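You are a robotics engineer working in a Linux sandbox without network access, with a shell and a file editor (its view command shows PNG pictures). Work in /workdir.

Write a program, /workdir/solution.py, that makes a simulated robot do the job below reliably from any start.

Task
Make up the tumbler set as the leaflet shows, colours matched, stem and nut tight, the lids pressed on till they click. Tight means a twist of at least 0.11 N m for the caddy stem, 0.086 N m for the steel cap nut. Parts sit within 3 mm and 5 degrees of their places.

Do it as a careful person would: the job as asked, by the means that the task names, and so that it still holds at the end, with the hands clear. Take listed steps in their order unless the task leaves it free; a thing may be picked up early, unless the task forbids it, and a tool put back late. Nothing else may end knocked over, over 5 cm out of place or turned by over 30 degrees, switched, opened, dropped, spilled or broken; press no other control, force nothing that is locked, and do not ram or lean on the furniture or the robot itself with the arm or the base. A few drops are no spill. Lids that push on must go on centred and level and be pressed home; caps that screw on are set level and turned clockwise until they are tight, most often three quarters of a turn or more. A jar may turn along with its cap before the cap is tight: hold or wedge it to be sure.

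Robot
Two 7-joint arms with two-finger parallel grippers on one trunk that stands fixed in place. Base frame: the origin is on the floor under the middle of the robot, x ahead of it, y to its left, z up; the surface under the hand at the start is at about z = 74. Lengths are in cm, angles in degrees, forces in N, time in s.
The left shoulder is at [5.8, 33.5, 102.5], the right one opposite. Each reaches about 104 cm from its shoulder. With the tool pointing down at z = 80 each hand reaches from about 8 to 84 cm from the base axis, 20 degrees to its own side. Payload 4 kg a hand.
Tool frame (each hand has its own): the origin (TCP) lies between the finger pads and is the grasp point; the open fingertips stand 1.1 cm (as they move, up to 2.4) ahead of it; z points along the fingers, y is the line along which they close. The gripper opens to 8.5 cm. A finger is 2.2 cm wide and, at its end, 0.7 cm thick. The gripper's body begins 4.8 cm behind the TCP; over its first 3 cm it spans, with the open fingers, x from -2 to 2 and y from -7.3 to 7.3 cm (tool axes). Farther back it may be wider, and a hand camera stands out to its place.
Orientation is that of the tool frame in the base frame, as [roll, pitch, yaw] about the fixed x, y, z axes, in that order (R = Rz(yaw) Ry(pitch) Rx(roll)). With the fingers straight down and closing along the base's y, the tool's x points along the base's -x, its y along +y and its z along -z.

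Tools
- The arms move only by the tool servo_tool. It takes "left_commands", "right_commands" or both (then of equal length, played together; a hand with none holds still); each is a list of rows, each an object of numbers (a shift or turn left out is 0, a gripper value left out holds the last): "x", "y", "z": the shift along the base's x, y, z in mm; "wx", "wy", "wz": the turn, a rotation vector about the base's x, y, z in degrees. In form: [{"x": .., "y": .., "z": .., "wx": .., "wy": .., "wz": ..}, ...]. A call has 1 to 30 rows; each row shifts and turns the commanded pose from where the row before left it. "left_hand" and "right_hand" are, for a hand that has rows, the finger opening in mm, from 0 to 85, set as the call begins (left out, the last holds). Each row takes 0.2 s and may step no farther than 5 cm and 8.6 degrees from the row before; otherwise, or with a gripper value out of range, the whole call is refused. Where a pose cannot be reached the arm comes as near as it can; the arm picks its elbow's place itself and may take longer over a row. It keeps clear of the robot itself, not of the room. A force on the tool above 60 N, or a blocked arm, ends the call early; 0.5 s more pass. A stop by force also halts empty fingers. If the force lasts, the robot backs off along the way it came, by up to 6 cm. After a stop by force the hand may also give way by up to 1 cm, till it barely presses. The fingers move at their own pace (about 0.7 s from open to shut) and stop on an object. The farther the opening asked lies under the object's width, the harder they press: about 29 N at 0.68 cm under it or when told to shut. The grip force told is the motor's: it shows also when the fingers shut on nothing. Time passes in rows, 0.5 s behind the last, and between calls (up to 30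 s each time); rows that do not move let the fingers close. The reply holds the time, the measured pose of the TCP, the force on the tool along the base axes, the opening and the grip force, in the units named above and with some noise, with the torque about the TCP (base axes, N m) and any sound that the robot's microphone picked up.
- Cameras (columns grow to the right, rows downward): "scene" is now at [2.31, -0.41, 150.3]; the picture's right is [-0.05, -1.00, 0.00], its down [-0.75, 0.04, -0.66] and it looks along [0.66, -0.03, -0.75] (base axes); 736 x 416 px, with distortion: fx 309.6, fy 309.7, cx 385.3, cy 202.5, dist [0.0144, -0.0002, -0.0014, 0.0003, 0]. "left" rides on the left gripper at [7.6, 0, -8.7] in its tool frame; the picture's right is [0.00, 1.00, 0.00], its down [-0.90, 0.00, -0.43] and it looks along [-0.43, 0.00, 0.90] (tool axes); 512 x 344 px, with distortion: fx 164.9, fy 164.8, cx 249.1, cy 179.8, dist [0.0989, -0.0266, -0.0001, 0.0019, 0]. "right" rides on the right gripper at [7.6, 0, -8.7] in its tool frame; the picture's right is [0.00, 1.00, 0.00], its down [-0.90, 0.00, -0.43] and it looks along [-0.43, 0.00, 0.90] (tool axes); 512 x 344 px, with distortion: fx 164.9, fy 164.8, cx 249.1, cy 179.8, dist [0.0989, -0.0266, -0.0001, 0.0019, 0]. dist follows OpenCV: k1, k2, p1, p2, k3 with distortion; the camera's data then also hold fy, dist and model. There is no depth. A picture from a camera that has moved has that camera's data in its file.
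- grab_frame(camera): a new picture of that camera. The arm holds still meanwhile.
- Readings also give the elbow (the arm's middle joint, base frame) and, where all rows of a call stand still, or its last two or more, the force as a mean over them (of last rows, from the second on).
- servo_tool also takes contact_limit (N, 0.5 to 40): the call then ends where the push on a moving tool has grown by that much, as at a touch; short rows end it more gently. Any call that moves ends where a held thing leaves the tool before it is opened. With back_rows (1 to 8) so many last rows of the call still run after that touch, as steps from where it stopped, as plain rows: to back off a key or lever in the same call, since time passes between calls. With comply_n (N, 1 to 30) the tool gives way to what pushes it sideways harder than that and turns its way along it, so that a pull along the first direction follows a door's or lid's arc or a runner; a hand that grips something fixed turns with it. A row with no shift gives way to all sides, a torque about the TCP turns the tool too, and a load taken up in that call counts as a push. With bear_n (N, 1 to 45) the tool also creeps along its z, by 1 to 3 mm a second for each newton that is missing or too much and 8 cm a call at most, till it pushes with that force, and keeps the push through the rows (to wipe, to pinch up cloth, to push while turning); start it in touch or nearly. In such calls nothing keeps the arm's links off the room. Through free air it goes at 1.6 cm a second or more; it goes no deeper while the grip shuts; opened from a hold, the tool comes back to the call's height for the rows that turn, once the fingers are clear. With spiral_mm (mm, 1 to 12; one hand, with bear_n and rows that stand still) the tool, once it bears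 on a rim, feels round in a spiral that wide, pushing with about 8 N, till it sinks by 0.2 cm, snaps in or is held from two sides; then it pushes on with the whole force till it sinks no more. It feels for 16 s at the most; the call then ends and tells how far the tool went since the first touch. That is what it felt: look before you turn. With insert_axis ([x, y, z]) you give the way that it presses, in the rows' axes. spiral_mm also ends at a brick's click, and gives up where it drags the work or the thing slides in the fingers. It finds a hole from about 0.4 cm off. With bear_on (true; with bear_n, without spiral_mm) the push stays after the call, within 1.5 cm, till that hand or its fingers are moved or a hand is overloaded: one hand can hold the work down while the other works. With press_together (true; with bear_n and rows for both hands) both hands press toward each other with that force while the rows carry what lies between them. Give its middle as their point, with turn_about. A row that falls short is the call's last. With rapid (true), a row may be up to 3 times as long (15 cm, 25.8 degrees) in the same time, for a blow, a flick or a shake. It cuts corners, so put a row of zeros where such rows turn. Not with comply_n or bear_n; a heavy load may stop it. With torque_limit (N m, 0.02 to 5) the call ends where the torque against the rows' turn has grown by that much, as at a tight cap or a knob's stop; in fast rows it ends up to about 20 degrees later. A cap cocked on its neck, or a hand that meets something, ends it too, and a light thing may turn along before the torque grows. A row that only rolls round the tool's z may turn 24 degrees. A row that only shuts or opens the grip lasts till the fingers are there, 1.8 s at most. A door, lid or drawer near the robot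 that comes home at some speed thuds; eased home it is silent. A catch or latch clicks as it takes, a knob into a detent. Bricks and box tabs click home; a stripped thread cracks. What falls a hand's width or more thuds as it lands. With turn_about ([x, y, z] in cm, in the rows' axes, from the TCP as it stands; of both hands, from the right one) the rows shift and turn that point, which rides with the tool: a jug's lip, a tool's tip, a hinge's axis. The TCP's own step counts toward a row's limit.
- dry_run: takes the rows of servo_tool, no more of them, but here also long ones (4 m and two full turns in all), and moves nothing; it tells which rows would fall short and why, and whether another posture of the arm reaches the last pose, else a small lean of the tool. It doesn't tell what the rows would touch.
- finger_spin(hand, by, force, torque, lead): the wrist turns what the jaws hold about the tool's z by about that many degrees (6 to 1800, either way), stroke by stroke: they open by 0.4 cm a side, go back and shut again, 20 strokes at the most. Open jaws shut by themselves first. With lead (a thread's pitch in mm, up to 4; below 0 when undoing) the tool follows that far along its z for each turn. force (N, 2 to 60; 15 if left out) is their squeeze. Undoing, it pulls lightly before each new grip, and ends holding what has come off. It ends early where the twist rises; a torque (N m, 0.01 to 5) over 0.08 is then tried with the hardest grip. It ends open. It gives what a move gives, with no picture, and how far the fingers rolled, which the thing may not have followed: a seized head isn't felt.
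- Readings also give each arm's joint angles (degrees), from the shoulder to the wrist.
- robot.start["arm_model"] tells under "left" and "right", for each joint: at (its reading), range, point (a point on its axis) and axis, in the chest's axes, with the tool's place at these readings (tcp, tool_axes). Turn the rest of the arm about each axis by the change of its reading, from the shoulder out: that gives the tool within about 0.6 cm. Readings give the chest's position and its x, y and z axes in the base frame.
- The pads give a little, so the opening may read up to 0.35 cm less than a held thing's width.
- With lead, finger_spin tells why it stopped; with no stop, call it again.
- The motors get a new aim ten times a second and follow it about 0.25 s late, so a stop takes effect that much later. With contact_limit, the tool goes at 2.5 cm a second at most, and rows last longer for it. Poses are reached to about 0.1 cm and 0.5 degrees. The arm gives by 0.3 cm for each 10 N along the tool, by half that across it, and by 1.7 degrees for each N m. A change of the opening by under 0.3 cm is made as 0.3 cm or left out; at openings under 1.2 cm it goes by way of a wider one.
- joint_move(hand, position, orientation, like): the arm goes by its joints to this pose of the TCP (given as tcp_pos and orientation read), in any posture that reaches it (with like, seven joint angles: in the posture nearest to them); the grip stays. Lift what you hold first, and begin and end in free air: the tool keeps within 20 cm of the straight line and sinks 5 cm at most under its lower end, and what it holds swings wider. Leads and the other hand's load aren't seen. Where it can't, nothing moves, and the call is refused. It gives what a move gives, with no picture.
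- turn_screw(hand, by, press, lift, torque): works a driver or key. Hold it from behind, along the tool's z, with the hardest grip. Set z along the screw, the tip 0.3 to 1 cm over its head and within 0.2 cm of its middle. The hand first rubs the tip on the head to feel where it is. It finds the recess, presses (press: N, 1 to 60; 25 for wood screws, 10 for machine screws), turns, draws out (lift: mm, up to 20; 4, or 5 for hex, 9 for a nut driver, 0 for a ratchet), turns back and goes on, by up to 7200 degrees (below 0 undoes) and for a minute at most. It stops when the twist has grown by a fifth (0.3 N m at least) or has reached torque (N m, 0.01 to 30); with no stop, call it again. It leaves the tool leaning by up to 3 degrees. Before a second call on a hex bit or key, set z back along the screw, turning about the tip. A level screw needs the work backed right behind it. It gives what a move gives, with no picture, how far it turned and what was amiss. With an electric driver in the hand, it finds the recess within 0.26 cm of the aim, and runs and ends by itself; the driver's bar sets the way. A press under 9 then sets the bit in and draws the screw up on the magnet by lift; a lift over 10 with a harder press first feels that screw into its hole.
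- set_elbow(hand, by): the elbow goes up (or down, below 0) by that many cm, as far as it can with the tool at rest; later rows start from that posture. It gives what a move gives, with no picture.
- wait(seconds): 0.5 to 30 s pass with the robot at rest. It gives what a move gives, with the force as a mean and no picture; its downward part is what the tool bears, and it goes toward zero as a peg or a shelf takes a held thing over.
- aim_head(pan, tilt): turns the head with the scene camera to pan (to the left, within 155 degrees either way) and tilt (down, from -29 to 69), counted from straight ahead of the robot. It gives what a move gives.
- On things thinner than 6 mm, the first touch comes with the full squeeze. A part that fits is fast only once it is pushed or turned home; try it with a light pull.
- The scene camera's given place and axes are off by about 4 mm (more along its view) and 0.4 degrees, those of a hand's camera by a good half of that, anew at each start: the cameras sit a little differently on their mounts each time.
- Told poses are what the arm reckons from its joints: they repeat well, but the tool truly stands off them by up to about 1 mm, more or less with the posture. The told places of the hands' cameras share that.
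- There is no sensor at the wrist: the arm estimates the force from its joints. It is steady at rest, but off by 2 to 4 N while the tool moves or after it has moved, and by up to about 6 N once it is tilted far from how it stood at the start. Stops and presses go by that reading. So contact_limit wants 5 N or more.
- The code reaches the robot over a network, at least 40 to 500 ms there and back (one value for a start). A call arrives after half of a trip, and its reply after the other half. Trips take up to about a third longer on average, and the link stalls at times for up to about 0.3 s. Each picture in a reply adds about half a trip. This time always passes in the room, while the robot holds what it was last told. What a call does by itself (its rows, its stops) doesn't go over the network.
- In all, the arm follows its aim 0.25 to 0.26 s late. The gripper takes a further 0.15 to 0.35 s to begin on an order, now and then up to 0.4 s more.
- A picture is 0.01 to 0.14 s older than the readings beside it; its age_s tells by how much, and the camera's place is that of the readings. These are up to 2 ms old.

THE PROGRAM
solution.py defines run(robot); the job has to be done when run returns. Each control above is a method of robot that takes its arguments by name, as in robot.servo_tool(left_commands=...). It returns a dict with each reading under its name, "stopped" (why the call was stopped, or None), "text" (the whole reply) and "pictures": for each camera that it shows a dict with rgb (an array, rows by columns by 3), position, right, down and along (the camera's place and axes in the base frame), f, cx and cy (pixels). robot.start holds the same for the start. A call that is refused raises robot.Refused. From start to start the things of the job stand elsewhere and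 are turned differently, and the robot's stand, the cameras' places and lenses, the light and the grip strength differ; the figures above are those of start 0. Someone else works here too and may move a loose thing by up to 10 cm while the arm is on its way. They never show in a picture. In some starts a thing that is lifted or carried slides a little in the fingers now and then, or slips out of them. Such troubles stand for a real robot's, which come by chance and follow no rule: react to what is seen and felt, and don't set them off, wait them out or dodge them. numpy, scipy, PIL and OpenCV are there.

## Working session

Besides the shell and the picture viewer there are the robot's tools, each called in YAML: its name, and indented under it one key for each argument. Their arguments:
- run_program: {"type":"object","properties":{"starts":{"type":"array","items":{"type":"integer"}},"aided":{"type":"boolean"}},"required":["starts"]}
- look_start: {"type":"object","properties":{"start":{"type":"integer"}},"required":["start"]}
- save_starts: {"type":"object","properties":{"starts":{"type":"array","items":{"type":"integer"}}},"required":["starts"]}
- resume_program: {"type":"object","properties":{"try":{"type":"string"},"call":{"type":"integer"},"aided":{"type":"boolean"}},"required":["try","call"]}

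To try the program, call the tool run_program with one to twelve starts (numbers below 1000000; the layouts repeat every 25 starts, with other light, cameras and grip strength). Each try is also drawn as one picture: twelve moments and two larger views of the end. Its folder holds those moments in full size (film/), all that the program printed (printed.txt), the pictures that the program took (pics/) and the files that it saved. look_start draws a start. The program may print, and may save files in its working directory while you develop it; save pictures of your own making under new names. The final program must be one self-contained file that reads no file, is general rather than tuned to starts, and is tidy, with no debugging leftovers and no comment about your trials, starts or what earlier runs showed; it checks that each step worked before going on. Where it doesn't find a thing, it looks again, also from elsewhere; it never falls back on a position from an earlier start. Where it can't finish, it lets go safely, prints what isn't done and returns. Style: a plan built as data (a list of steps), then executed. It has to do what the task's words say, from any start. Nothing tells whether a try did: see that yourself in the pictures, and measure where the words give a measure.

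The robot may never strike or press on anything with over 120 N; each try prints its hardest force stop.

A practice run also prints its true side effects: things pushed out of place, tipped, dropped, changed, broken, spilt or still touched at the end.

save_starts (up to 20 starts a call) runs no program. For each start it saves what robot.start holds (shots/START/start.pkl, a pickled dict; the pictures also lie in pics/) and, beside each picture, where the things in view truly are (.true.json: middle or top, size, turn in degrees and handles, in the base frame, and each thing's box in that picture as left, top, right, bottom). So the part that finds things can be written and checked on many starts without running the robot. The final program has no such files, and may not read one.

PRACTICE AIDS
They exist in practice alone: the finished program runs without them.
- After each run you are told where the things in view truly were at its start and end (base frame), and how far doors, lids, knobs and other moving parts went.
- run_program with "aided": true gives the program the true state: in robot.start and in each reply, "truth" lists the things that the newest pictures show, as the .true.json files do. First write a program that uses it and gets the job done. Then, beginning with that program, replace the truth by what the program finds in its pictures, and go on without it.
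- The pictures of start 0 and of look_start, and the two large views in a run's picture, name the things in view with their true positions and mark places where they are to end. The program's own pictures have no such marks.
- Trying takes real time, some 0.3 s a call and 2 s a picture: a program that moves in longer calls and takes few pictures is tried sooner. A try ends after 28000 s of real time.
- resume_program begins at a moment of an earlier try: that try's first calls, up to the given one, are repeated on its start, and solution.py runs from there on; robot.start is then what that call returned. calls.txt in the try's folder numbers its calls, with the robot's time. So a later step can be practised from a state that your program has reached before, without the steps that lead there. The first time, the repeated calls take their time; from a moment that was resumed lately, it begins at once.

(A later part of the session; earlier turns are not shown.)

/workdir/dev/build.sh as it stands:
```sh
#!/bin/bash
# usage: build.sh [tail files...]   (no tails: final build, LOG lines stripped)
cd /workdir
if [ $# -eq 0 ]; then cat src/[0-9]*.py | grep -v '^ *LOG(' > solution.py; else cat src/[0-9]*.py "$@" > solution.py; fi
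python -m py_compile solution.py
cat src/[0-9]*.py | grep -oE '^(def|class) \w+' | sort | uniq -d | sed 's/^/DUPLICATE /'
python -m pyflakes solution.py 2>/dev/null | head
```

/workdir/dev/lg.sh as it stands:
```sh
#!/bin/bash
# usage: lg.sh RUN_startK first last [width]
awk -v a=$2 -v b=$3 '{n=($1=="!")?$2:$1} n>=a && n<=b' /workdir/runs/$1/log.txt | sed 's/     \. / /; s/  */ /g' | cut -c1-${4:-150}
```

```bash
cd /workdir; bash dev/lg.sh 057_start1059 808 832 150 | grep -v "route\|CHECKP"; echo; grep -v "    \. " runs/057_start1005/log.txt | grep -v "route\|CHECKP\| any \| caddy " | awk '{n=($1=="!")?$2:$1} n>=850 && n<=890' | sed 's/  */ /g' | cut -c1-140; bash dev/lg.sh 057_start1014 229 236 170
```

```text
 808 1456 servo r [53.42, 3.58, 88.39] F [-1.5, -0.4, 0.4] w 4.37 39.3 
 809 1457 servo r [53.48, 3.49, 88.4] F [-1.8, 0.2, 0.5] w 4.37 39.4 
 810 1459 servo r [53.47, 3.49, 88.41] F [-1.0, 0.3, 0.5] w 4.37 39.6 
 811 1462 servo r {'contact_limit': 6} [53.51, 3.58, 87.69] F [-0.4, -0.5, 1.0] w 4.37 39.9 stopped in row 10 (right hand): touch
! 811 1462 lower teal lid 0.25
 812 1463 servo r {'right_hand': 62.0} [53.48, 3.54, 87.62] F [-0.7, -0.3, 0.2] w 6.24 0.0 
 813 1464 servo r [53.4, 3.55, 90.65] F [-0.6, 0.8, -0.4] w 6.24 0.1 
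! 814 1464 fitted teal lid [-0.13 0.11 -0.04] 0.1 0.55 97
 814 1464 STEP 21 press the near left lid till it clicks cpu 83
 815 1467 servo r {'right_hand': 13.0} [53.41, 3.54, 90.64] F [-0.6, 0.8, -0.1] w 1.29 0.2 
 816 1468 servo r [53.56, 3.33, 90.51] F [-0.4, -0.6, 1.7] w 1.29 0.1 
 817 1470 servo r [53.57, 3.34, 90.52] F [-0.5, -0.5, 1.7] w 1.29 0.2 
 818 1470 caddy 15 [ 0.03 -0.01 0. ] 0.8 0.74 500
 819 1472 servo r [53.58, 3.33, 89.33] F [-1.2, 1.7, 3.0] w 1.29 0.1 
 820 1473 servo r [53.52, 3.34, 89.31] F [-1.0, 1.2, 4.8] w 1.29 0.4 
 821 1475 servo r {'contact_limit': 5} [53.57, 3.38, 89.2] F [-1.5, -1.4, 0.8] w 1.29 0.2 stopped in row 5 (right hand): touch
 822 1476 servo r [53.5, 3.31, 92.25] F [-1.0, 0.0, 0.4] w 1.29 0.0 
! 822 1476 PRINT press the near left lid till it clicks: the teal lid does not click
 823 1478 servo r {'right_hand': 13.0} [53.53, 3.29, 92.22] F [-1.0, 0.0, 0.4] w 1.29 0.1 
 824 1479 servo r [53.59, 3.24, 90.51] F [-0.7, 0.3, 0.4] w 1.29 0.0 
 825 1480 servo r [53.57, 3.26, 90.51] F [-0.7, 0.3, 0.6] w 1.29 0.0 
! 826 1480 caddy 15 [ 0.26 -0.17 -0. ] 2.9 0.68 484
 827 1482 servo r [53.6, 2.94, 89.15] F [-0.3, -0.1, 0.4] w 1.29 0.1 
 828 1485 servo r {'contact_limit': 5} [53.7, 2.99, 88.66] F [-0.6, 0.5, 1.6] w 1.29 0.0 stopped in row 7 (right hand): touch
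 829 1486 servo r {'bear_n': 20, 'insert_axis': [0, 0, -1]} [53.77, 3.07, 88.49] F [-2.0, -1.5, 19.4] w 1.33 1.2 heard: snap
! 829 1486 press teal lid 0.08 20 [-2. -1.5 19.4] True
 830 1488 servo r [53.65, 2.9, 90.32] F [-0.1, 0.8, 0.8] w 1.29 0.1 
 831 1489 servo r [53.79, 3.12, 91.5] F [0.2, 0.3, -0.6] w 1.29 0.1 
 831 1489 STEP 22 put the far left straw in cpu 84
 832 1491 servo l {'left_hand': 85.0} [41.94, 51.98, 104.08] F [-0.7, -0.3, -0.6] w 8.5 0.1 

 850 1504 load straw 0.84 56 [ 0.04 -0.05 -0. ] 0.87
 854 1513 load straw 0.81 88 [-0.15 -0.03 -0.02] 0.81
 854 1513 fitted purple lid [-0.1 -0. -0.03] 0.0 1.0 47
 857 1523 lower straw -0.04
! 860 1526 fitted straw [-0.16 -0.16 0. ] 0.0 0.0 0
! 860 1526 PRINT put the far left straw in: the straw is not in its seat
 872 1556 straw [61.09 -3.1 85.17] [0.28 0.85 0.45] 0.38 310 0.26 0.25 True
 872 1556 straw [61.51 -1.33 85.56] [0.28 0.79 0.55] 0.36 329 0.19 0.32 True
 872 1556 straw [45.41 6.24 74.68] [ 0.07 1. -0.04] 0.15 283 0.04 0.3 True
 872 1556 straw [45.47 6.63 74.52] [0.07 1. 0.02] 0.19 277 0.05 0.24 True
 872 1556 straw [45.15 6.21 74.52] [-0.09 -1. 0.02] 0.19 285 0.0 0.27 True
 872 1556 straw [57.99 3.74 85.06] [ 0.96 -0.25 -0.1 ] 0.22 153 0.0 0.16 True
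 872 1556 straw [52.69 14.06 74.69] [-0.98 -0.21 0.06] 0.2 288 0.09 0.3 False
 872 1556 straw [52.46 14.2 74.52] [-0.98 -0.2 0.02] 0.27 284 0.11 0.31 False
 872 1556 straw [52.2 14.18 74.52] [0.98 0.2 0.02] 0.25 319 0.0 0.2 True
 872 1556 straw [52.54 13.73 75.48] [-0.97 -0.22 -0.12] 0.25 295 0.21 0.27 True
 872 1556 straw [52.25 14.18 75.47] [0.97 0.19 0.15] 0.25 315 0.0 0.22 True
 872 1556 straw [44.94 2.69 74.23] [ 0.11 0.99 -0.01] 0.12 271 0.01 0.3 True
 872 1556 straw [45.07 2.27 74.52] [0.13 0.99 0.02] 0.2 283 0.04 0.32 True
 872 1556 straw [44.95 2.38 74.52] [-0.1 -0.99 0.02] 0.22 268 0.0 0.3 True
 872 1556 straw [62.99 2.41 83.22] [-0.01 0.01 1. ] 0.77 167 0.47 0.12 True
! 872 1556 study straw [62.91 2.39 76.1 ] [62.99 2.41 83.22] [-0.01 0.01 1. ] 0.81 167 3
 884 1588 straw [62.06 -1.31 85.47] [0.18 0.78 0.59] 0.39 531 0.27 0.35 True
 884 1588 straw [62.32 0.01 84.06] [0.09 0.38 0.92] 0.35 527 0.52 0.2 True
 884 1588 straw [62.69 0.49 83.3 ] [-0. -0. 1.] 0.32 384 0.07 0.16 True
 884 1588 straw [62.73 0.52 83.3 ] [ 0. 0. -1.] 0.32 278 0.0 0.26 True
 884 1588 straw [45.31 7.13 74.01] [0.05 1. 0.05] 0.23 539 0.07 0.25 False
 884 1588 straw [45.49 6.76 74.52] [0.07 1. 0.02] 0.21 566 0.06 0.28 True
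 884 1588 straw [45.21 6.74 74.52] [-0.07 -1. 0.02] 0.19 582 0.0 0.3 True
 884 1588 straw [53.17 14.36 75.57] [-1. -0.08 0.02] 0.28 561 0.1 0.37 True
 884 1588 straw [52.9 14.38 75.67] [1. 0.09 0.04] 0.3 634 0.0 0.28 True
 884 1588 straw [57.63 3.95 85.23] [ 0.96 -0.29 -0.02] 0.22 350 0.22 0.19 True
 884 1588 straw [80.97 18.34 75.48] [ 0.08 -0.97 0.21] 0.43 518 0.31 0.15 False
 884 1588 straw [62.91 2.34 83.2 ] [0. 0.02 1. ] 0.74 317 0.51 0.13 True
! 884 1588 study straw [62.99 2.41 76.1 ] [62.91 2.34 83.2 ] [0. 0.02 1. ] 0.81 317 6
 884 1588 STEP 23 put the far right straw in cpu 105
 229 393 servo r {'right_hand': 85.0} [58.33, -9.91, 96.52] F [-2.2, 2.7, -0.8] w 8.53 0.2 
 229 393 route right [[58, -10, 97, 140, -1, 0], [72, -36, 92, 136, 0, 0], [70, -40, 81, 150, 0, 0]]
! 230 397 servo r [72.24, -37.19, 89.32] F [-0.5, 1.7, 3.1] w 8.6 1.0 stops so far: 1, the hardest at 78 N|stopped in row 15 (right hand): the force on the tool passed it
! 231 399 servo r {'contact_limit': 20} [71.51, -36.03, 91.26] F [1.5, 0.7, -1.6] w 8.53 0.1 stops so far: 1, the hardest at 78 N
! 231 399 PRINT set the cap nut on: the right hand did not get through: stopped in row 15 (right hand): the force on the tool passed its limit at 78 N (the readings are f
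! 232 414 servo r {'contact_limit': 14} [42.0, -51.96, 104.11] F [-0.8, 2.4, 0.0] w 8.53 0.1 stops so far: 1, the hardest at 78 N
 232 414 route left [[42, 52, 104, -135, 0, 0], [63, 19, 100, -165, 12, 0]]
! 233 418 servo l [63.02, 19.24, 99.99] F [0.6, 0.6, -0.1] w 8.53 0.1 stops so far: 1, the hardest at 78 N
! 234 419 servo l [63.02, 19.25, 99.96] F [0.5, 0.5, -0.2] w 8.53 0.0 stops so far: 1, the hardest at 78 N
 235 419 holders [75.1 30.2 74.6] [0.08 nan 0. nan]
 235 419 holders [ 74.86 -28.38 74.6 ] [nan nan nan nan]
! 236 423 servo l [42.02, 52.02, 103.98] F [0.7, -0.9, 1.0] w 8.53 0.1 stops so far: 1, the hardest at 78 N
 236 423 route right [[42, -52, 104, 135, 0, 0], [63, -39, 100, 165, 12, 0]]
```

```bash
cd /workdir && bash dev/build.sh && python dev/lint.py; wc -l solution.py; grep -n "LOG\|open(\|pickle\|truth" solution.py | head; awk 'length>120' solution.py | head; diff -rq src dev/src_052
```

```text
unused run
2851 lines; over 120: 0 over 125: 0 max 120
[]
2850 solution.py
1129:def top_is_open(views, part, others):
2174:            if abs(top_is_open(views, part, others)) < 0.05:
2179:        if top_is_open(views, part, others) < 0:
```

```bash
cd /workdir && cat solution.py | sed -n 1,420p
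```

```text
"""Make up the tumbler set: stem, grip, nut, boots, tumblers, lids and straws, in the leaflet's order.

Lengths are in cm, angles in degrees, forces in N; places are in the base frame unless said otherwise.
"""
import math
from copy import copy
from dataclasses import dataclass, field, replace
from functools import cache
from itertools import islice, permutations, product

import cv2
import numpy as np
from scipy.ndimage import binary_erosion, binary_fill_holes, gaussian_filter1d, maximum_filter
from scipy.sparse.csgraph import dijkstra
from scipy.spatial import KDTree
from scipy.spatial.transform import Rotation

# ----------------------------------------------------------------------------------------------
# What the kit and the robot measure
# ----------------------------------------------------------------------------------------------

TABLE = 74.0
TABLE_FRONT, LEAFLET_FRONT, TABLE_HALF = 45.0, 83.5, 60.0
TRAY_FLOOR = TABLE + 0.6
TRAY_RIM = TABLE + 1.25
TRAY_HALF = np.array([15.2, 14.2])
HOLDER_ROW = np.array([[10.7, 11.0 - 5.22 * index, TRAY_FLOOR - TRAY_RIM] for index in range(4)])  # on their tray
CADDY_TOP = TABLE + 2.2
CADDY_HALF = 8.5
WELLS = 4.4 * np.array([[1, 1, 0], [1, -1, 0], [-1, -1, 0], [-1, 1, 0]])
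WELL_RADIUS, WELL_DEPTH, RING_RADIUS = 2.55, 1.0, 3.17
STUD_HEIGHT = 1.1
STRAW_TIP = 12.9  # how far the middle of a straw's white tip is from its foot
COLOURS = ("purple", "green", "orange", "teal")
UP = np.array([0.0, 0.0, 1.0])


@dataclass(frozen=True)
class Shape:
    """A round part: its sections (radius, bottom, top) and the circles (radius, height) that show as edges.

    `bore` is the inner radius of a cup that is shallow enough for its floor to show; `lying` is its tilt on its side.
    """
    sections: tuple
    circles: tuple = ()
    bore: float = 0.0
    lying: float = 90.0

    @property
    def radius(self):
        return max(section[0] for section in self.sections)

    @property
    def height(self):
        return self.sections[-1][2]

    @property
    def slender(self):
        return self.height > 8 * self.radius

    def resting(self, place, azimuth, tilt):
        """The pose in which the shape touches down on a place while it is tilted toward an azimuth."""
        rot = turn(UP * azimuth) @ turn([0, tilt, 0])
        axis = rot[:, 2]
        lowest = min(z * axis[2] - radius * flat(axis) for radius, *ends in self.sections for z in ends)
        return Pose(place - lowest * UP - axis * [1, 1, 0] * self.height / 2, rot)


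SHAPES = {
    "stem": Shape(((0.88, 0, 15.0), (0.25, 15.0, 17.9)), ((0.88, 0), (0.88, 15.0), (0.22, 17.9))),
    "grip": Shape(((2.2, 0, 1.8),), ((0.33, 0), (2.2, 0.06), (2.19, 1.78), (0.33, 1.78))),
    "nut": Shape(((0.93, 0, 1.25), (0.8, 1.25, 1.65), (0.35, 1.65, 1.88)), ((0.3, 0), (0.95, 0), (0.81, 1.65))),
    "boot": Shape(((2.5, 0, 2.6),), ((2.5, 0.26), (2.48, 2.57), (2.13, 2.57), (2.12, 0.4)), bore=2.13),
    "tumbler": Shape(((2.1, 0, 9.5),), ((2.1, 0.3), (1.79, 9.47))),
    "lid": Shape(((1.75, 0, 0.7), (2.2, 0.7, 1.7)),
                 ((0.42, 0), (1.72, 0.03), (2.2, 0.83), (2.17, 1.68), (0.42, 1.68))),
    "straw": Shape(((0.4, 0, 11.6), (0.6, 11.6, 14.2)), ((0.4, 0), (0.6, 11.6), (0.6, 14.2), (0.3, 14.2)), lying=89.0),
    "holder": Shape(((1.1, 0, 3.4),), ((1.1, 0), (1.1, 3.4))),
    "pin": Shape(((0.35, 0, 1.1),)),
}
CUPS = ("boot", "tumbler")
SNUG = ("boot", "tumbler", "lid")  # once fitted, these have so little play that they tell where the caddy is

# Hue, saturation and brightness (as a multiple of the table's) after white balance.
TINTS = {
    "purple": ((255, 305), (0.22, 2), (0.2, 9)),
    "green": ((78, 135), (0.22, 2), (0.2, 9)),
    "teal": ((158, 198), (0.24, 2), (0.2, 9)),
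    "orange": ((12, 35), (0.56, 2), (0.3, 9)),
    "brown": ((8, 29), (0.28, 0.7), (0.25, 1.45)),
    "wood": ((29, 52), (0.26, 0.8), (0.5, 9)),
}


class Trouble(Exception):
    """A step did not work out; it may be tried again."""


class Blocked(Trouble):
    """A hand was held up on a way that seemed free."""


def turn(vector):
    """The rotation matrix of a rotation vector in degrees."""
    return Rotation.from_rotvec(vector, degrees=True).as_matrix()


def unit(vector):
    return vector / np.maximum(np.linalg.norm(vector, axis=-1, keepdims=True), 1e-9)


def angle_between(first, second):
    return math.degrees(math.acos(min(max(unit(first) @ unit(second), -1), 1)))


def bearing_of(vector):
    return math.degrees(math.atan2(vector[1], vector[0]))


def wrap(angle):
    return (angle + 180.0) % 360.0 - 180.0


def flat(vector):
    """The horizontal length of a vector, or of each of many."""
    return np.linalg.norm(np.asarray(vector)[..., :2], axis=-1)


def ring(count):
    """Horizontal unit vectors spread evenly round a circle."""
    angles = (np.arange(count) + 0.5) * 2 * math.pi / count
    return np.stack([np.cos(angles), np.sin(angles), np.zeros(count)], axis=1)


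def grid(*axes):
    return np.stack(np.meshgrid(*axes, indexing="ij"), axis=-1).reshape(-1, len(axes))


def steps(half, step):
    """Evenly spaced values from about -half to half, zero among them."""
    count = int(round(half / step))
    return np.arange(-count, count + 1) * step


def tip_reach(width):
    """How far the fingertips stand ahead of the TCP at an opening."""
    return 1.1 + 0.94 * (math.sqrt(5.715 ** 2 - (width / 2 - 0.5) ** 2) - 4.31)


def hand_boxes(width):
    """The gripper at an opening, as boxes (lower corner, upper corner) in the tool frame."""
    half, tip = width / 2, tip_reach(width)
    finger = [((-1.1, half, tip - 1.5), (1.1, half + 0.8, tip)),
              ((-1.1, half, tip - 3.8), (1.1, half + 1.2, tip - 1.5)),
              ((-1.8, half - 0.2, tip - 5.2), (1.8, half + 3.2, tip - 3.8)),
              ((-2.0, max(half - 1.6, 0), -7.8), (2.0, min(half + 4.4, 7.3), tip - 5.2))]
    mirrored = [((lo[0], -hi[1], lo[2]), (hi[0], -lo[1], hi[2])) for lo, hi in finger]
    body = [((-2.0, -3.6, -7.8), (2.0, 3.6, -4.8)),
            ((-2.0, -7.3, -10.3), (2.0, 7.3, -6.8)),
            ((-5.9, -2.3, -12.2), (-3.0, 2.3, -8.3)),
            ((-3.8, -2.2, -22.0), (3.8, 2.2, -10.2)),
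            ((-2.2, -3.8, -22.0), (2.2, 3.8, -10.2)),
            ((-4.8, -6.0, -36.0), (4.8, 6.0, -21.0)),
            ((3.0, -4.7, -17.5), (8.5, 4.7, -13.5)),
            ((5.7, -2.3, -11.8), (10.4, 2.3, -7.8))]
    return np.array(finger + mirrored + body, float)


def hand_corners(width):
    return hand_boxes(width)[:, grid([0, 1], [0, 1], [0, 1]), [0, 1, 2]].reshape(-1, 3)


@dataclass
class Pose:
    pos: np.ndarray
    rot: np.ndarray = field(default_factory=lambda: np.eye(3))

    @property
    def axis(self):
        return self.rot[:, 2]

    @property
    def tilt(self):
        return angle_between(self.axis, UP)

    @property
    def yaw(self):
        return bearing_of(self.rot[:, 0])

    def tilt_toward(self, azimuth):
        return math.degrees(math.atan2(self.axis @ turn(UP * azimuth)[:, 0], self.axis[2]))

    def place(self, local):
        return np.asarray(local, float) @ self.rot.T + self.pos

    def local(self, points):
        return (np.asarray(points, float) - self.pos) @ self.rot

    def inverse(self):
        return Pose(-self.pos @ self.rot, self.rot.T)

    def shifted(self, by):
        return Pose(self.pos + by, self.rot)

    def __matmul__(self, other):
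        return Pose(self.place(other.pos), self.rot @ other.rot)


@dataclass(eq=False)
class Part:
    """A round part; its pose has the origin in the middle of its foot and z along its axis.

    In a grip, `squash` is the share of its width that is left along its y. It is taken to stand upright unless it has
    been `studied` from several sides, and is `elusive` once a search for it has failed. The jaws missed it at the
    `misread` poses, and did not get it from the `fumbled` stances. `turned` counts the degrees it was screwed down.
    """
    kind: str
    colour: str
    pose: Pose = None
    last_seen: np.ndarray = None
    squash: float = 1.0
    studied: bool = False
    elusive: bool = False
    misread: tuple = ()
    fumbled: tuple = ()
    turned: float = 0.0
    clicked: bool = False

    @property
    def shape(self):
        return SHAPES[self.kind]

    @property
    def name(self):
        return f"{self.colour} {self.kind}" if self.colour in COLOURS else self.kind

    @property
    def middle(self):
        return self.pose.place(UP * self.shape.height / 2)

    @property
    def flipped(self):
        """Its pose, end for end."""
        return self.pose @ Pose(UP * self.shape.height, turn([180, 0, 0]))

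    def lose(self):
        self.last_seen, self.pose, self.squash, self.studied = self.middle, None, 1.0, False

    def outline(self, eye):
        """Points on the edges that may show from the eye, and their tangents, in the part's frame."""
        points, tangents = [], []
        for radius, height in self.shape.circles:
            spokes = ring(max(12, int(radius * 24)))
            points.append(spokes * radius + UP * height)
            tangents.append(np.cross(UP, spokes))
        bearing = math.atan2(eye[1], eye[0])
        for radius, bottom, top in self.shape.sections:
            if flat(eye) > 1.2 * radius and top - bottom > 0.5:
                heights = np.arange(bottom + 0.2, top - 0.1, 0.3)[:, None]
                for side in (-1, 1):
                    angle = bearing + side * math.acos(radius / flat(eye))
                    points.append(radius * np.array([math.cos(angle), math.sin(angle), 0]) + UP * heights)
                    tangents.append(UP + 0 * heights)
        points, tangents = np.concatenate(points), np.concatenate(tangents)
        shown = ~self.blocks(points, eye, -0.07)
        return points[shown] * [1, self.squash, 1], tangents[shown] * [1, self.squash, 1]

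    def hulls(self, margin):
        """Sets of points whose convex hulls make up the part."""
        return [self.pose.place(np.concatenate([ring(16) * (radius + margin) + UP * z for z in (bottom, top)]))
                for radius, bottom, top in self.shape.sections]

    def skin(self):
        """Points spread over the part's surface, as if it were solid."""
        points = [ring(max(3, int(radius * 8))) * radius + UP * z for radius, bottom, top in self.shape.sections
                  for z in np.linspace(bottom, top, int((top - bottom) / 0.9) + 2)]
        for radius, *ends in self.shape.sections:
            points += [np.vstack([ring(int(radius) * 4) * radius * 0.55, 0 * UP]) + UP * z for z in ends]
        return self.pose.place(np.concatenate(points))

    def blocks(self, points, eye, margin):
        """Which of the points (in the part's frame) the part hides from the eye."""
        rays = eye - points
        rise = np.where(abs(rays[:, 2]) < 1e-6, 1e-6, rays[:, 2])
        nearest = -np.sum(points[:, :2] * rays[:, :2], axis=1) / np.maximum(flat(rays) ** 2, 1e-9)
        hidden = np.zeros(len(points), bool)
        for radius, bottom, top in self.shape.sections:
            ends = (np.array([[bottom - margin], [top + margin]]) - points[:, 2]) / rise
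            first, last = np.maximum(ends.min(axis=0), 0), np.minimum(ends.max(axis=0), 1)
            closest = points + np.minimum(np.maximum(nearest, first), last)[:, None] * rays
            hidden |= (first < last) & (flat(closest) < radius + margin)
        if self.shape.bore and eye[2] > self.shape.height:
            mouth = points + rays * ((self.shape.height - points[:, 2]) / rise)[:, None]
            hidden &= (flat(points) > self.shape.bore) | (flat(mouth) > self.shape.bore - 0.1) | (points[:, 2] < 0.3)
        return hidden


@dataclass(eq=False)
class Caddy:
    """The wooden base and the parts that are fitted to it; its pose has the origin in the middle of its top."""
    pose: Pose
    colours: tuple = ()
    parts: list = field(default_factory=list)
    missed: bool = False
    colour = "wood"

    @property
    def bands(self):
        rings = [Band(colour, self.pose.place(well + 2.85 * ring(24)), 0.0)
                 for colour, well in zip(self.colours, WELLS)]
        return rings + [Band("wood", self.pose.place(square_outline([CADDY_HALF] * 2, 0.5)), CADDY_TOP - TABLE)]

    def move_to(self, pose):
        change = pose @ self.pose.inverse()
        for part in self.parts:
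            part.pose = change @ part.pose
        self.pose = pose

    def outline(self, eye):
        spokes = ring(48)
        points = [well + RING_RADIUS * spokes for well in WELLS]
        tangents = [np.cross(UP, spokes)] * len(WELLS)
        seats = [(part, self.pose.inverse() @ part.pose) for part in self.parts]
        for part, seat in seats:
            if part.kind in SNUG:
                own_points, own_tangents = part.outline(seat.local(eye))
                points.append(seat.place(own_points))
                tangents.append(own_tangents @ seat.rot.T)
        points, tangents = np.concatenate(points), np.concatenate(tangents)
        hidden = self.blocks(points, eye, -0.07)
        for part, seat in seats:
            hidden |= part.blocks(seat.local(points), seat.local(eye), -0.07 if part.kind in SNUG else 0.15)
        return points[~hidden], tangents[~hidden]

    def hulls(self, margin):
        sides = np.linspace(-1, 1, 5) * (CADDY_HALF + margin)
        return [self.pose.place(grid(sides, sides, [TABLE - CADDY_TOP, 0]))]

    def skin(self):
        return self.pose.place([UP * STUD_HEIGHT])

    @staticmethod
    def blocks(points, eye, margin):
        """Which of the points (in the caddy's frame) lie under its top as seen from the eye."""
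        crossing = points + (eye - points) * (-points[:, 2] / (eye[2] - points[:, 2]))[:, None]
        return (points[:, 2] < margin) & (abs(crossing[:, :2]).max(axis=1) < CADDY_HALF + margin)


@dataclass
class Band:
    """A narrow strip of one colour along some points, with a depth under them: a rim, an edge or a ring."""
    colour: str
    points: np.ndarray
    depth: float

    def hulls(self, margin):
        sides = [-0.3 - margin, 0.3 + margin]
        return self.points[:, None] + grid(sides, sides, [-self.depth, 0])


def square_outline(half, step):
    """Points along the sides of a rectangle with these half lengths."""
    along_x, along_y = np.arange(-half[0], half[0], step), np.arange(-half[1], half[1], step)
    return np.concatenate([grid(along_x, [-half[1], half[1]], [0]), grid([-half[0], half[0]], along_y, [0])])


# ----------------------------------------------------------------------------------------------
# Pictures
# ----------------------------------------------------------------------------------------------

def cast_of(pixels):
    """The shares of red, green and blue that are usual among those of some pixels that are not dark."""
    lit = np.vstack([pixels[pixels.mean(axis=1) > 45], np.ones(3)])
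    return np.median(lit / lit.mean(axis=1, keepdims=True), axis=0)


class View:
    """One picture with its camera. `mount` corrects the told camera pose; `hand` is (tool pose, opening)."""

    def __init__(self, picture, mount=None, hand=None, balance=None):
        self.image = picture["rgb"].astype(np.float32)
        left, _, right = np.linalg.svd(np.array([picture["right"], picture["down"], picture["along"]], float).T)
        self.told = Pose(np.array(picture["position"], float), left @ right)
        self.pose = self.told @ mount if mount else self.told
        self.focal = np.array([picture["f"], picture.get("fy", picture["f"])])
        self.centre = np.array([picture["cx"], picture["cy"]])
        self.lens = np.array(picture.get("dist", np.zeros(5)), float)
        self.hand = hand
        self.smooth = cv2.GaussianBlur(self.image, (0, 0), 0.7)
        table = self.read(self.smooth, grid(np.arange(46.0, 84), np.arange(-55.0, 50), [TABLE]))
        evened = table / (cast_of(table) if balance is None else balance)
        greys = table[(evened.min(axis=1) > 45) & (np.ptp(evened, axis=1) < 0.3 * evened.max(axis=1))]
        if len(greys) < 20:
            greys = np.full((1, 3), 120.0)
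        self.balance = cast_of(greys) if balance is None else balance
        evened = self.smooth / self.balance / np.median(greys)
        evened = np.where(self.smooth > 250, evened.max(axis=2, keepdims=True), evened)  # glare has no colour
        self.hsv = cv2.cvtColor(evened.astype(np.float32), cv2.COLOR_RGB2HSV)
        soft = cv2.GaussianBlur(self.image, (0, 0), 1.0)
        self.slopes = [cv2.Sobel(soft, cv2.CV_32F, 1 - k, k, scale=0.125) for k in (0, 1)]

    @property
    def eye(self):
        return self.pose.pos

    def project(self, points):
        """The pixels of points; those far outside the lens's field land outside the picture."""
        local = self.pose.local(points)
        plane = local[..., :2] / np.maximum(local[..., 2:], 1e-3)
        x, y = plane[..., 0], plane[..., 1]
        square = np.minimum(x * x + y * y, 3.6)
        k1, k2, p1, p2, k3 = self.lens
        radial = 1 + square * (k1 + square * (k2 + square * k3))
        tangential = np.stack([2 * p1 * x * y + p2 * (square + 2 * x * x),
                               2 * p2 * x * y + p1 * (square + 2 * y * y)], axis=-1)
        bent = plane * radial[..., None] + np.where(square[..., None] < 3.6, tangential, 0)
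        return np.clip(bent * self.focal + self.centre, -1e4, 1e4)

    @staticmethod
    def sample(image, pixels, method=cv2.INTER_LINEAR):
```

```bash
cd /workdir && cp solution.py dev/solution_final.py && sed -n 420,860p solution.py
```

```text
    def sample(image, pixels, method=cv2.INTER_LINEAR):
        """The image's values at an array of pixels."""
        listed = np.asarray(pixels, np.float32).reshape(-1, 2)
        padded = np.concatenate([listed, np.zeros((1024 - len(listed) % 1024, 2), np.float32)])
        values = cv2.remap(image, padded.reshape(-1, 1024, 2), None, method)
        return values.reshape(-1, *image.shape[2:])[:len(listed)].reshape(pixels.shape[:-1] + image.shape[2:])

    def read(self, image, points):
        return self.sample(image, self.project(points))

    def tint(self, colour):
        """For each pixel, from 0 to 1, how well it has that colour."""
        share = np.ones(self.hsv.shape[:2], np.float32)
        for channel, ((low, high), ramp) in enumerate(zip(TINTS[colour], (5.0, 0.1, 0.15))):
            value = self.hsv[..., channel]
            share *= np.clip(np.minimum(value - low, high - value) / ramp + 0.5, 0, 1)
        return share

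    def contrasts(self):
        """For each dull pixel, by what share it is lighter, and by how much it is paler, than its surroundings."""
        vivid, bright = (np.clip(100 * self.hsv[..., channel], 0, 255).astype(np.uint8) for channel in (1, 2))
        usual_vivid, usual_bright = (cv2.medianBlur(layer, 31).astype(np.float32) for layer in (vivid, bright))
        return (vivid < 45) * (bright - usual_bright) / (usual_bright + 10), (vivid < 45) * (usual_vivid - vivid) / 100

    def highlights(self):
        """For each pixel, from 0 to 1, how white it shines."""
        return np.clip(self.contrasts()[0] / 0.2 - 0.6, 0, 1) * (self.hsv[..., 1] < 0.3)

    def steel(self):
        """Likewise for steel, which mirrors what is round it: it stands out in any way, mostly near a highlight."""
        lighter, paler = self.contrasts()
        near_highlight = cv2.dilate(self.highlights(), np.ones((9, 9)))
        return np.clip(np.maximum(abs(lighter), paler) / 0.12 - 1, 0, 1) * (0.6 + 0.4 * near_highlight)

    def shows(self, points, others=(), margin=0.15):
        """Which of the points lie in the picture, hidden neither by the gripper nor by the other things."""
        listed = points.reshape(-1, 3)
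        pixels = self.project(listed)
        shown = np.all((pixels > 3) & (pixels < np.array(self.image.shape[1::-1]) - 4), axis=1)
        if self.hand:
            tool, width = self.hand
            eye = tool.local(self.eye)
            rays = tool.local(listed) - eye
            rays = np.where(abs(rays) < 1e-6, 1e-6, rays)
            for low, high in hand_boxes(width)[:-3]:
                first, second = (low - 0.08 - eye) / rays, (high + 0.08 - eye) / rays
                enter, leave = np.minimum(first, second).max(axis=1), np.maximum(first, second).min(axis=1)
                shown &= ~((enter < leave) & (enter < 1.05) & (leave > 0))
        for other in others:
            shown &= ~other.blocks(other.pose.local(listed), other.pose.local(self.eye), margin)
        return shown.reshape(points.shape[:-1])

    def unexplained(self, others, margin=0.3):
        """For each pixel, 1 where it shows neither the gripper nor one of the other things."""
        hulls = [hull for other in others for hull in other.hulls(margin)]
        if self.hand:
            tool, width = self.hand
            hulls += [tool.place(grid(*np.linspace(low - 0.1, high + 0.1, 4).T))
                      for low, high in hand_boxes(width)[:-5]]
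        mask = np.ones(self.image.shape[:2], np.float32)
        for hull in hulls:
            hull = hull[self.pose.local(hull)[:, 2] > 1.0]
            if len(hull) > 2:
                cv2.fillConvexPoly(mask, cv2.convexHull(np.rint(self.project(hull)).astype(np.int32)), 0.0)
        return mask

    def depths(self, things):
        """For each pixel, about how far off the nearest of the things is; 0 on the gripper."""
        points = np.concatenate([thing.skin() for thing in things])
        chart = np.full(self.image.shape[:2], 200, np.float32)
        points = points[self.pose.local(points)[:, 2] > 1.0]
        distances, pixels = np.linalg.norm(points - self.eye, axis=1), self.project(points).astype(int).tolist()
        for distance, pixel in sorted(zip(distances, pixels), reverse=True):
            cv2.circle(chart, pixel, int(0.7 * self.focal[0] / distance), distance, -1)
        return np.maximum(chart, 200 * self.unexplained(things, 0.0)) * self.unexplained([])

    def on_table(self):
        """For each pixel, 1 where it looks at the table in front of the leaflet."""
        along = steps(TABLE_HALF + 10, 2)
        border = np.concatenate([grid([TABLE_FRONT + 0.5], along, [TABLE]),
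                                 grid([LEAFLET_FRONT], along[::-1], [TABLE])])
        return cv2.fillPoly(np.zeros(self.image.shape[:2], np.float32), [self.project(border).astype(np.int32)], 1.0)

    def without(self, others):
        """The view, blind to the edges within the other things."""
        view = copy(self)
        view.slopes = [slope * self.unexplained(others)[..., None] for slope in self.slopes]
        return view

    def edges(self, thing, pose, others):
        """The visible outline of a thing: points in its own frame, their pixels and the normals there."""
        points, tangents = thing.outline(pose.local(self.eye))
        shown = self.shows(pose.place(points), others)
        points, tangents = points[shown], tangents[shown]
        pixels = self.project(pose.place(points))
        along = unit(self.project(pose.place(points + 0.01 * tangents)) - pixels)
        return points, pixels, along[:, ::-1] * [1, -1]

    def edge_strength(self, pixels, normals):
        """From 0 to 1, how strong an edge runs through each pixel, across its normal."""
        across = sum(self.sample(slope, pixels) * normals[..., k:k + 1] for k, slope in enumerate(self.slopes))
        strength = np.linalg.norm(across, axis=-1)
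        return strength / (strength + 14.0)

    def trace(self, pixels, normals, reach):
        """The strongest edge within reach of each pixel along its normal: where it is, and a weight for it."""
        offsets = steps(reach + 1.5, 0.25)
        profiles = self.sample(self.image, pixels[:, None] + offsets[:, None] * normals[:, None], cv2.INTER_CUBIC)
        slope = 4 * np.linalg.norm(gaussian_filter1d(profiles, 2.4, axis=1, order=1, mode="nearest"), axis=2)
        before, middle, after = slope[:, :-2], slope[:, 1:-1], slope[:, 2:]
        offsets = offsets[1:-1]
        peaks = (middle > before) & (middle >= after) & (abs(offsets) <= reach)
        merit = peaks * middle * np.exp(-0.5 * (offsets / reach) ** 2)
        best = (np.arange(len(pixels)), merit.argmax(axis=1))
        bend = np.minimum(before[best] - 2 * middle[best] + after[best], -1e-6)
        found = offsets[best[1]] + np.clip(0.125 * (before[best] - after[best]) / bend, -0.25, 0.25)
        return pixels + found[:, None] * normals, np.clip((middle[best] - 5) / 20, 0, 1) * peaks[best]


# ----------------------------------------------------------------------------------------------
# Measuring things by their edges
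# ----------------------------------------------------------------------------------------------

@dataclass
class Freedom:
    """How a pose may change: about a pivot in the thing, by shifts and turns along `axes`, with these spreads."""
    spread: tuple
    axes: np.ndarray = field(default_factory=lambda: np.eye(3))
    pivot: np.ndarray = field(default_factory=lambda: np.zeros(3))

    def apply(self, pose, change):
        rot = turn(self.axes @ change[3:]) @ pose.rot
        return Pose(pose.place(self.pivot) + self.axes @ change[:3] - rot @ self.pivot, rot)


STANDING = Freedom((2, 2, 0.001, 0.001, 0.001, 0.001))
LYING_FLAT = Freedom((2, 2, 0.001, 0.001, 0.001, 10))


@dataclass
class Fit:
    """A measured pose, with the share of the visible outline that lies on edges and how many points that has."""
    pose: Pose
    support: float
    points: int

    @property
    def good(self):
        return self.support > 0.45 and self.points >= 20


def best_match(views, thing, pose, changes, freedom=STANDING, others=()):
    """Of the given changes to a pose, the pose whose outline lies best on edges, and how well."""
    turns = Rotation.from_rotvec(changes[:, 3:] @ freedom.axes.T, degrees=True).as_matrix()
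    total, count = np.zeros(len(changes)), 0
    for view in views:
        points, _, normals = view.edges(thing, pose, others)
        arms = (points - freedom.pivot) @ pose.rot.T
        moved = arms @ turns.transpose(0, 2, 1) + (pose.place(freedom.pivot) + changes[:, :3] @ freedom.axes.T)[:, None]
        total += view.edge_strength(view.project(moved), normals).sum(axis=1)
        count += len(points)
    return freedom.apply(pose, changes[total.argmax()]), total.max() / max(count, 1)


def solve(misfit, weights, values, spread, rounds=4):
    """Robust least squares of misfits in pixels, with values that are expected near zero."""
    for _ in range(rounds):
        now = misfit(values)
        slopes = np.stack([(misfit(values + 1e-3 * step) - now) / 1e-3 for step in np.eye(len(values))], axis=1)
        trust = weights / (1 + (now / 0.5) ** 2)
        values = values - np.linalg.solve(slopes.T @ (slopes * trust[:, None]) + np.diag(spread ** -2.0),
                                          slopes.T @ (now * trust) + values / spread ** 2)
    return values


class Tracing:
    """The edges that were found near a thing's outline in each of some views, at a pose for each."""

    def __init__(self, views, poses, thing, others, reach):
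        self.views, self.outlines, weights = views, [], []
        for view, pose in zip(views, poses):
            points, pixels, normals = view.edges(thing, pose, others)
            found, weight = view.trace(pixels, normals, reach)
            self.outlines.append((points, found, normals))
            weights.append(weight)
        self.weights = np.concatenate(weights)

    def misfit(self, pose):
        return np.concatenate([np.sum((view.project(pose.place(points)) - found) * normals, axis=1)
                               for view, (points, found, normals) in zip(self.views, self.outlines)])

    def fit(self, pose):
        on_edges = (abs(self.misfit(pose)) < 0.8) & (self.weights > 0.1)
        return Fit(pose, float(on_edges.sum() / max(len(on_edges), 1)), len(on_edges))


def measure(views, thing, start, freedom=STANDING, others=(), search=0.0):
    """Fit a thing's outline to the edges in the views, starting within `search` of a pose."""
    if search:
        near = steps(search, max(0.08, search / 12))
        start = best_match(views, thing, start, grid(near, near, [0], [0], [0], [0]), STANDING, others)[0]
    values = np.zeros(6)
    for reach in (2.5, 1.5, 1.25):
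        tracing = Tracing(views, [freedom.apply(start, values)] * len(views), thing, others, reach)
        values = solve(lambda trial: tracing.misfit(freedom.apply(start, trial)), tracing.weights, values,
                       np.array(freedom.spread, float))
    return tracing.fit(freedom.apply(start, values))


def measure_mount(views, caddy):
    """Fit the caddy's pose together with the mount of the camera that took the views, which they take on."""
    def pose_for(values):
        for view in views:
            view.pose = view.told @ Pose(values[6:9], turn(values[9:]))
        return LYING_FLAT.apply(caddy.pose, values[:6])

    def pose_in(view):
        pose = caddy.pose
        for shift, step, lift, swing in ((2.4, 0.2, steps(1.2, 0.3), [0]), (0.4, 0.1, steps(0.4, 0.2), steps(3, 1))):
            near = steps(shift, step)
            pose = best_match([view], caddy, pose, grid(near, near, lift, [0], [0], swing))[0]
        return measure([view], caddy, pose, Freedom((2, 2, 0.5, 0.5, 0.5, 10))).pose

    poses = [pose_in(view) for view in views]
    values, spread = np.zeros(12), np.array((2, 2, 0.05, 0.05, 0.05, 10) + (0.3, 0.3, 0.5) + (0.4,) * 3)
    for _ in range(3):
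        tracing = Tracing(views, poses, caddy, (), 1.5)
        values = solve(lambda trial: tracing.misfit(pose_for(trial)), tracing.weights, values, spread, 8)
        poses = [pose_for(values)] * len(views)
    return tracing.fit(poses[0])


# ----------------------------------------------------------------------------------------------
# Finding things by their colour and size
# ----------------------------------------------------------------------------------------------

WORK_AREA = (np.arange(44.0, 88.0, 0.4), np.arange(-70.0, 62.0, 0.4))


def from_above(view, layer, height):
    """A map of the work area at a height, read from a layer of the picture."""
    return view.read(layer.astype(np.float32), grid(*WORK_AREA, [height])).reshape(len(WORK_AREA[0]), -1)


def find_square(chart, inside, outside, height, yaws):
    """The level pose at which the chart is high at the inside points and low at the outside points, and its score."""
    size = int(np.linalg.norm(outside, axis=1).max() / 0.4) + 2
    best = (None, 0.0)
    for yaw in yaws:
        kernel = np.zeros((2 * size + 1, 2 * size + 1), np.float32)
        for points, sign in ((inside, 1.0), (outside, -1.0)):
            cells = np.rint((points @ turn(UP * yaw).T)[:, :2] / 0.4).astype(int) + size
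            np.add.at(kernel, tuple(cells.T), sign / len(points))
        score = cv2.filter2D(chart, -1, kernel, borderType=cv2.BORDER_CONSTANT)
        row, column = np.unravel_index(score.argmax(), score.shape)
        if score.max() > best[1]:
            best = (Pose(np.array([WORK_AREA[0][row], WORK_AREA[1][column], height]), turn(UP * yaw)), score.max())
    return best


def find_caddy(view):
    """The caddy, or None."""
    wood = from_above(view, np.maximum(view.tint("wood"), view.tint("orange")), CADDY_TOP)
    pose, score = find_square(wood, square_outline([8.0, 8.0], 0.2), square_outline([10.0, 9.4], 0.2), CADDY_TOP,
                              steps(44, 2))
    if score < 0.4:
        return None
    caddy = Caddy(pose)
    near = steps(1.4, 0.2)
    pose = best_match([view], caddy, pose, grid(near, near, [0], [0], [0], steps(4, 2)))[0]
    caddy.pose = measure([view], caddy, pose, LYING_FLAT).pose
    return caddy


def ring_colours(view, caddy):
    """The colour of each well's ring: the four colours dealt out so that they suit the picture best."""
    shades = np.array([np.median(view.read(view.image, caddy.pose.place(well + 2.92 * ring(36))), axis=0)
                       for well in WELLS]) / view.balance
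    shades = np.log(shades / shades.mean(axis=1, keepdims=True))
    looks = {"purple": (0.2, -0.8, 0.6), "green": (-0.1, 0.7, -0.6), "orange": (0.7, 0.0, -0.7),
             "teal": (-0.8, 0.3, 0.5)}
    return max(permutations(COLOURS), key=lambda order: np.sum(shades * [looks[colour] for colour in order]))


def find_tray(view, caddy, outward):
    """The pose of the tray to the left (1) or right (-1) of the caddy, known by its thin wooden rim, or None."""
    red, _, blue = (view.smooth / view.balance).transpose(2, 0, 1)
    warmth = from_above(view, (red - blue) / (red + blue + 20), TRAY_RIM)
    lines = np.clip(cv2.morphologyEx(warmth, cv2.MORPH_TOPHAT, np.ones((5, 5))) / 0.1, 0, 1)
    lines *= from_above(view, view.unexplained([caddy]), TRAY_RIM) * (outward * (WORK_AREA[1] - caddy.pose.pos[1]) > 0)
    outside = np.concatenate([square_outline(TRAY_HALF + gap, 0.2) for gap in (-1.4, 1.4)])
    pose, score = find_square(lines.astype(np.float32), square_outline(TRAY_HALF, 0.2), outside, TRAY_RIM, steps(20, 1))
    return pose if score > 0.25 else None


def floor_at(places, trays):
    """The height of the tray or table under each place."""
    heights = np.full(len(places), TABLE)
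    for tray in trays:
        heights[np.all(abs(tray.local(places)[:, :2]) < TRAY_HALF, axis=1)] = TRAY_FLOOR
    return heights


def probes(kind):
    """Points (away from the camera, sideways, up) of a standing part: in its colour, beside it, and in its hole."""
    radius, bottom, top = max(SHAPES[kind].sections)
    tall = top - bottom > 3
    heights = np.linspace(bottom + 0.3, top - (2.6 if kind == "tumbler" else 0.3), 8 if tall else 2)
    arc = ring(16)
    near, far = arc[arc[:, 0] < 0], arc[arc[:, 0] > 0]
    inside = [near[1:-1] * (radius - 0.3) + UP * height for height in heights]
    beside = [grid([0], [-radius - 0.5, radius + 0.5], heights), near * (radius + 0.5) + UP * bottom]
    hole = np.zeros((0, 3))
    if kind == "tumbler":
        hole = arc * 1.2 + UP * top
    else:
        inside.append(arc * (radius - 0.3) + UP * top)
        beside.append(far * (radius + 0.5) + UP * top)
    if kind in ("lid", "grip"):
        hole = arc[::4] * 0.12 + UP * (top - 0.1)
    if kind == "boot":
        inside.append(arc * 0.4 + UP * top)
    return np.concatenate(inside), np.concatenate(beside), hole


def glint(view, feet, free):
    """For each foot place, how much it looks like bare steel: a grey highlight, darker all round; NaN if hidden."""
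    top = feet + UP * SHAPES["nut"].sections[0][2]
    layers = np.dstack([view.hsv[..., 2], view.hsv[..., 1], free])
    middle, around = view.read(layers, top), view.read(layers, top[:, None] + 0.85 * ring(10))
    contrast = (middle[:, 0] - around[..., 0].max(axis=1)) / np.maximum(middle[:, 0], 0.3)
    grey = np.clip((0.42 - np.maximum(middle[:, 1], np.median(around[..., 1], axis=1))) / 0.12, 0, 1)
    shown = (middle[:, 2] > 0.9) & (around[..., 2].mean(axis=1) > 0.75)
    return np.where(shown, np.clip(contrast / 0.25, 0, 1.5) * grey, np.nan)


def likeness(view, part, feet, free):
    """For each foot place, how much the free pixels look like the part standing there; NaN where it is hidden."""
    if part.kind == "nut":
        return glint(view, feet, free)
    away = unit((feet - view.eye) * [1, 1, 0])
    frames = np.stack([away, np.cross(UP, away), UP + 0 * away], axis=1)
    layers = np.dstack([view.tint(part.colour) * free, view.hsv[..., 2] * free, free])

    def means(points):
        tint, bright, share = view.read(layers, feet[:, None] + points @ frames).mean(axis=1).T
        return tint / np.maximum(share, 0.01), bright / np.maximum(share, 0.01), share

    inside, beside, hole = probes(part.kind)
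    filled, bright, share = means(inside)
    score = filled - 0.7 * means(beside)[0]
    if part.kind == "tumbler":
        _, in_mouth, mouth_share = means(hole)
        score = np.minimum(score / 0.85, 1) * (0.4 + 0.6 * np.clip((0.7 - in_mouth) / 0.4, 0, 1))
        share = np.minimum(2 * share, mouth_share)
    elif hole.size:
        score *= 0.8 + 0.2 * np.clip(2.5 * (1 - means(hole)[1] / np.maximum(bright, 0.01)), 0, 1)
    return np.where(share > 0.4, score * np.minimum(0.7 + 0.4 * share, 1), np.nan)


def spot(view, part, trays, others, around=None, within=1.2):
    """The pose where the standing part shows best, anywhere or around a place, and its score (NaN if hidden)."""
    free = view.unexplained(others)
    if around is None:
        feet = grid(*WORK_AREA, [TABLE])
    else:
        near = steps(within, 0.2 if within < 3 else 0.3)
        feet = grid(near, near, [0]) + around
    feet[:, 2] = floor_at(feet, trays)
    if len(feet) > 1000 and part.colour in TINTS:
        tint = cv2.blur(view.tint(part.colour) * free, (5, 5))
        _, bottom, top = max(part.shape.sections)
        feet = feet[np.mean([view.read(tint, feet + UP * z) for z in np.linspace(bottom, top, 5)], axis=0) > 0.15]
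    elif len(feet) <= 1000 and np.mean(np.isnan(likeness(view, part, feet[::7], free))) > 0.3:
        return None, math.nan
    scores = likeness(view, part, feet, free) if len(feet) else np.array([np.nan])
    if np.all(np.isnan(scores)):
        return None, math.nan
    return Pose(feet[np.nanargmax(scores)]), float(np.nanmax(scores))


def spot_all(view, parts, trays, others):
    """Find standing parts anywhere in a view, the clearest first; sets their poses and returns those found."""
    found = []
    for needed in (0.85, 0.72, 0.55):
        for part in parts:
            if part not in found:
                pose, score = spot(view, part, trays, list(others) + found)
                if score > needed:
                    part.pose = pose
                    found.append(part)
    return found


# ----------------------------------------------------------------------------------------------
# Finding things that lie in any way
# ----------------------------------------------------------------------------------------------

def colour_chart(view, part, others):
    """For each pixel, how well it has the part's colour, unless one of the other things accounts for that."""
    tint = view.steel() if part.colour == "steel" else view.tint(part.colour)
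    if part.colour not in COLOURS:
        tint = tint * view.on_table()
    others = [other for other in others
              if other.colour == part.colour or not (part.colour in COLOURS or isinstance(other, Caddy))]
    chart = cv2.morphologyEx(tint * view.unexplained(others), cv2.MORPH_CLOSE, np.ones((5, 5)))
    return np.maximum(chart, binary_erosion(binary_fill_holes(chart > 0.5)))


def frames_along(axes):
    """For each unit vector, a rotation matrix that has it as its z."""
    across = unit(np.cross([0.36, 0.48, 0.8], axes))
    return np.stack([np.cross(across, axes), across, axes], axis=-1)


def coloured_faces(part):
    """The height of the middle of a part's coloured body; points on that, from there, and their areas as normals."""
    radius, bottom, top = max(part.shape.sections, key=lambda section: section[0] * (section[2] - section[1]))
    if part.kind == "tumbler":
        bottom, top = bottom + 0.3, top - 0.6
    half, levels = (top - bottom) / 2, math.ceil(2 * math.sqrt((top - bottom) / radius))
    spokes = ring(20)
    points = [spokes * radius + UP * half * level for level in (2 * np.arange(levels) + 1) / levels - 1]
    areas = [spokes * radius * 2 * half / levels] * levels
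    for end, share in () if part.kind == "tumbler" else grid([-1, 1], [0.41, 0.71, 0.91]):
        points.append(spokes * radius * share + UP * end * half)
        areas.append(0 * spokes + UP * end * radius ** 2 / 6)
    return bottom + half, np.concatenate(points), np.concatenate(areas)


def poses_by_colour(views, part, others, around):
    """A few unlike poses near a place in which the part covers most of its colour and least else, each either way up.

    Random poses are bred from the best so far of each slant.
    """
    random, reach = np.random.default_rng(0), max(part.shape.radius, part.shape.height / 2)
    height, points, areas = coloured_faces(part)
    slants = unit(np.concatenate([[UP], ring(6) + UP * 1.7, ring(10) + UP * 0.6, ring(12)[:6]]))
    votes = []
    for view in views:
        against = (1 - colour_chart(view, part, [])) * (0.3 + 0.7 * view.unexplained(others))
```

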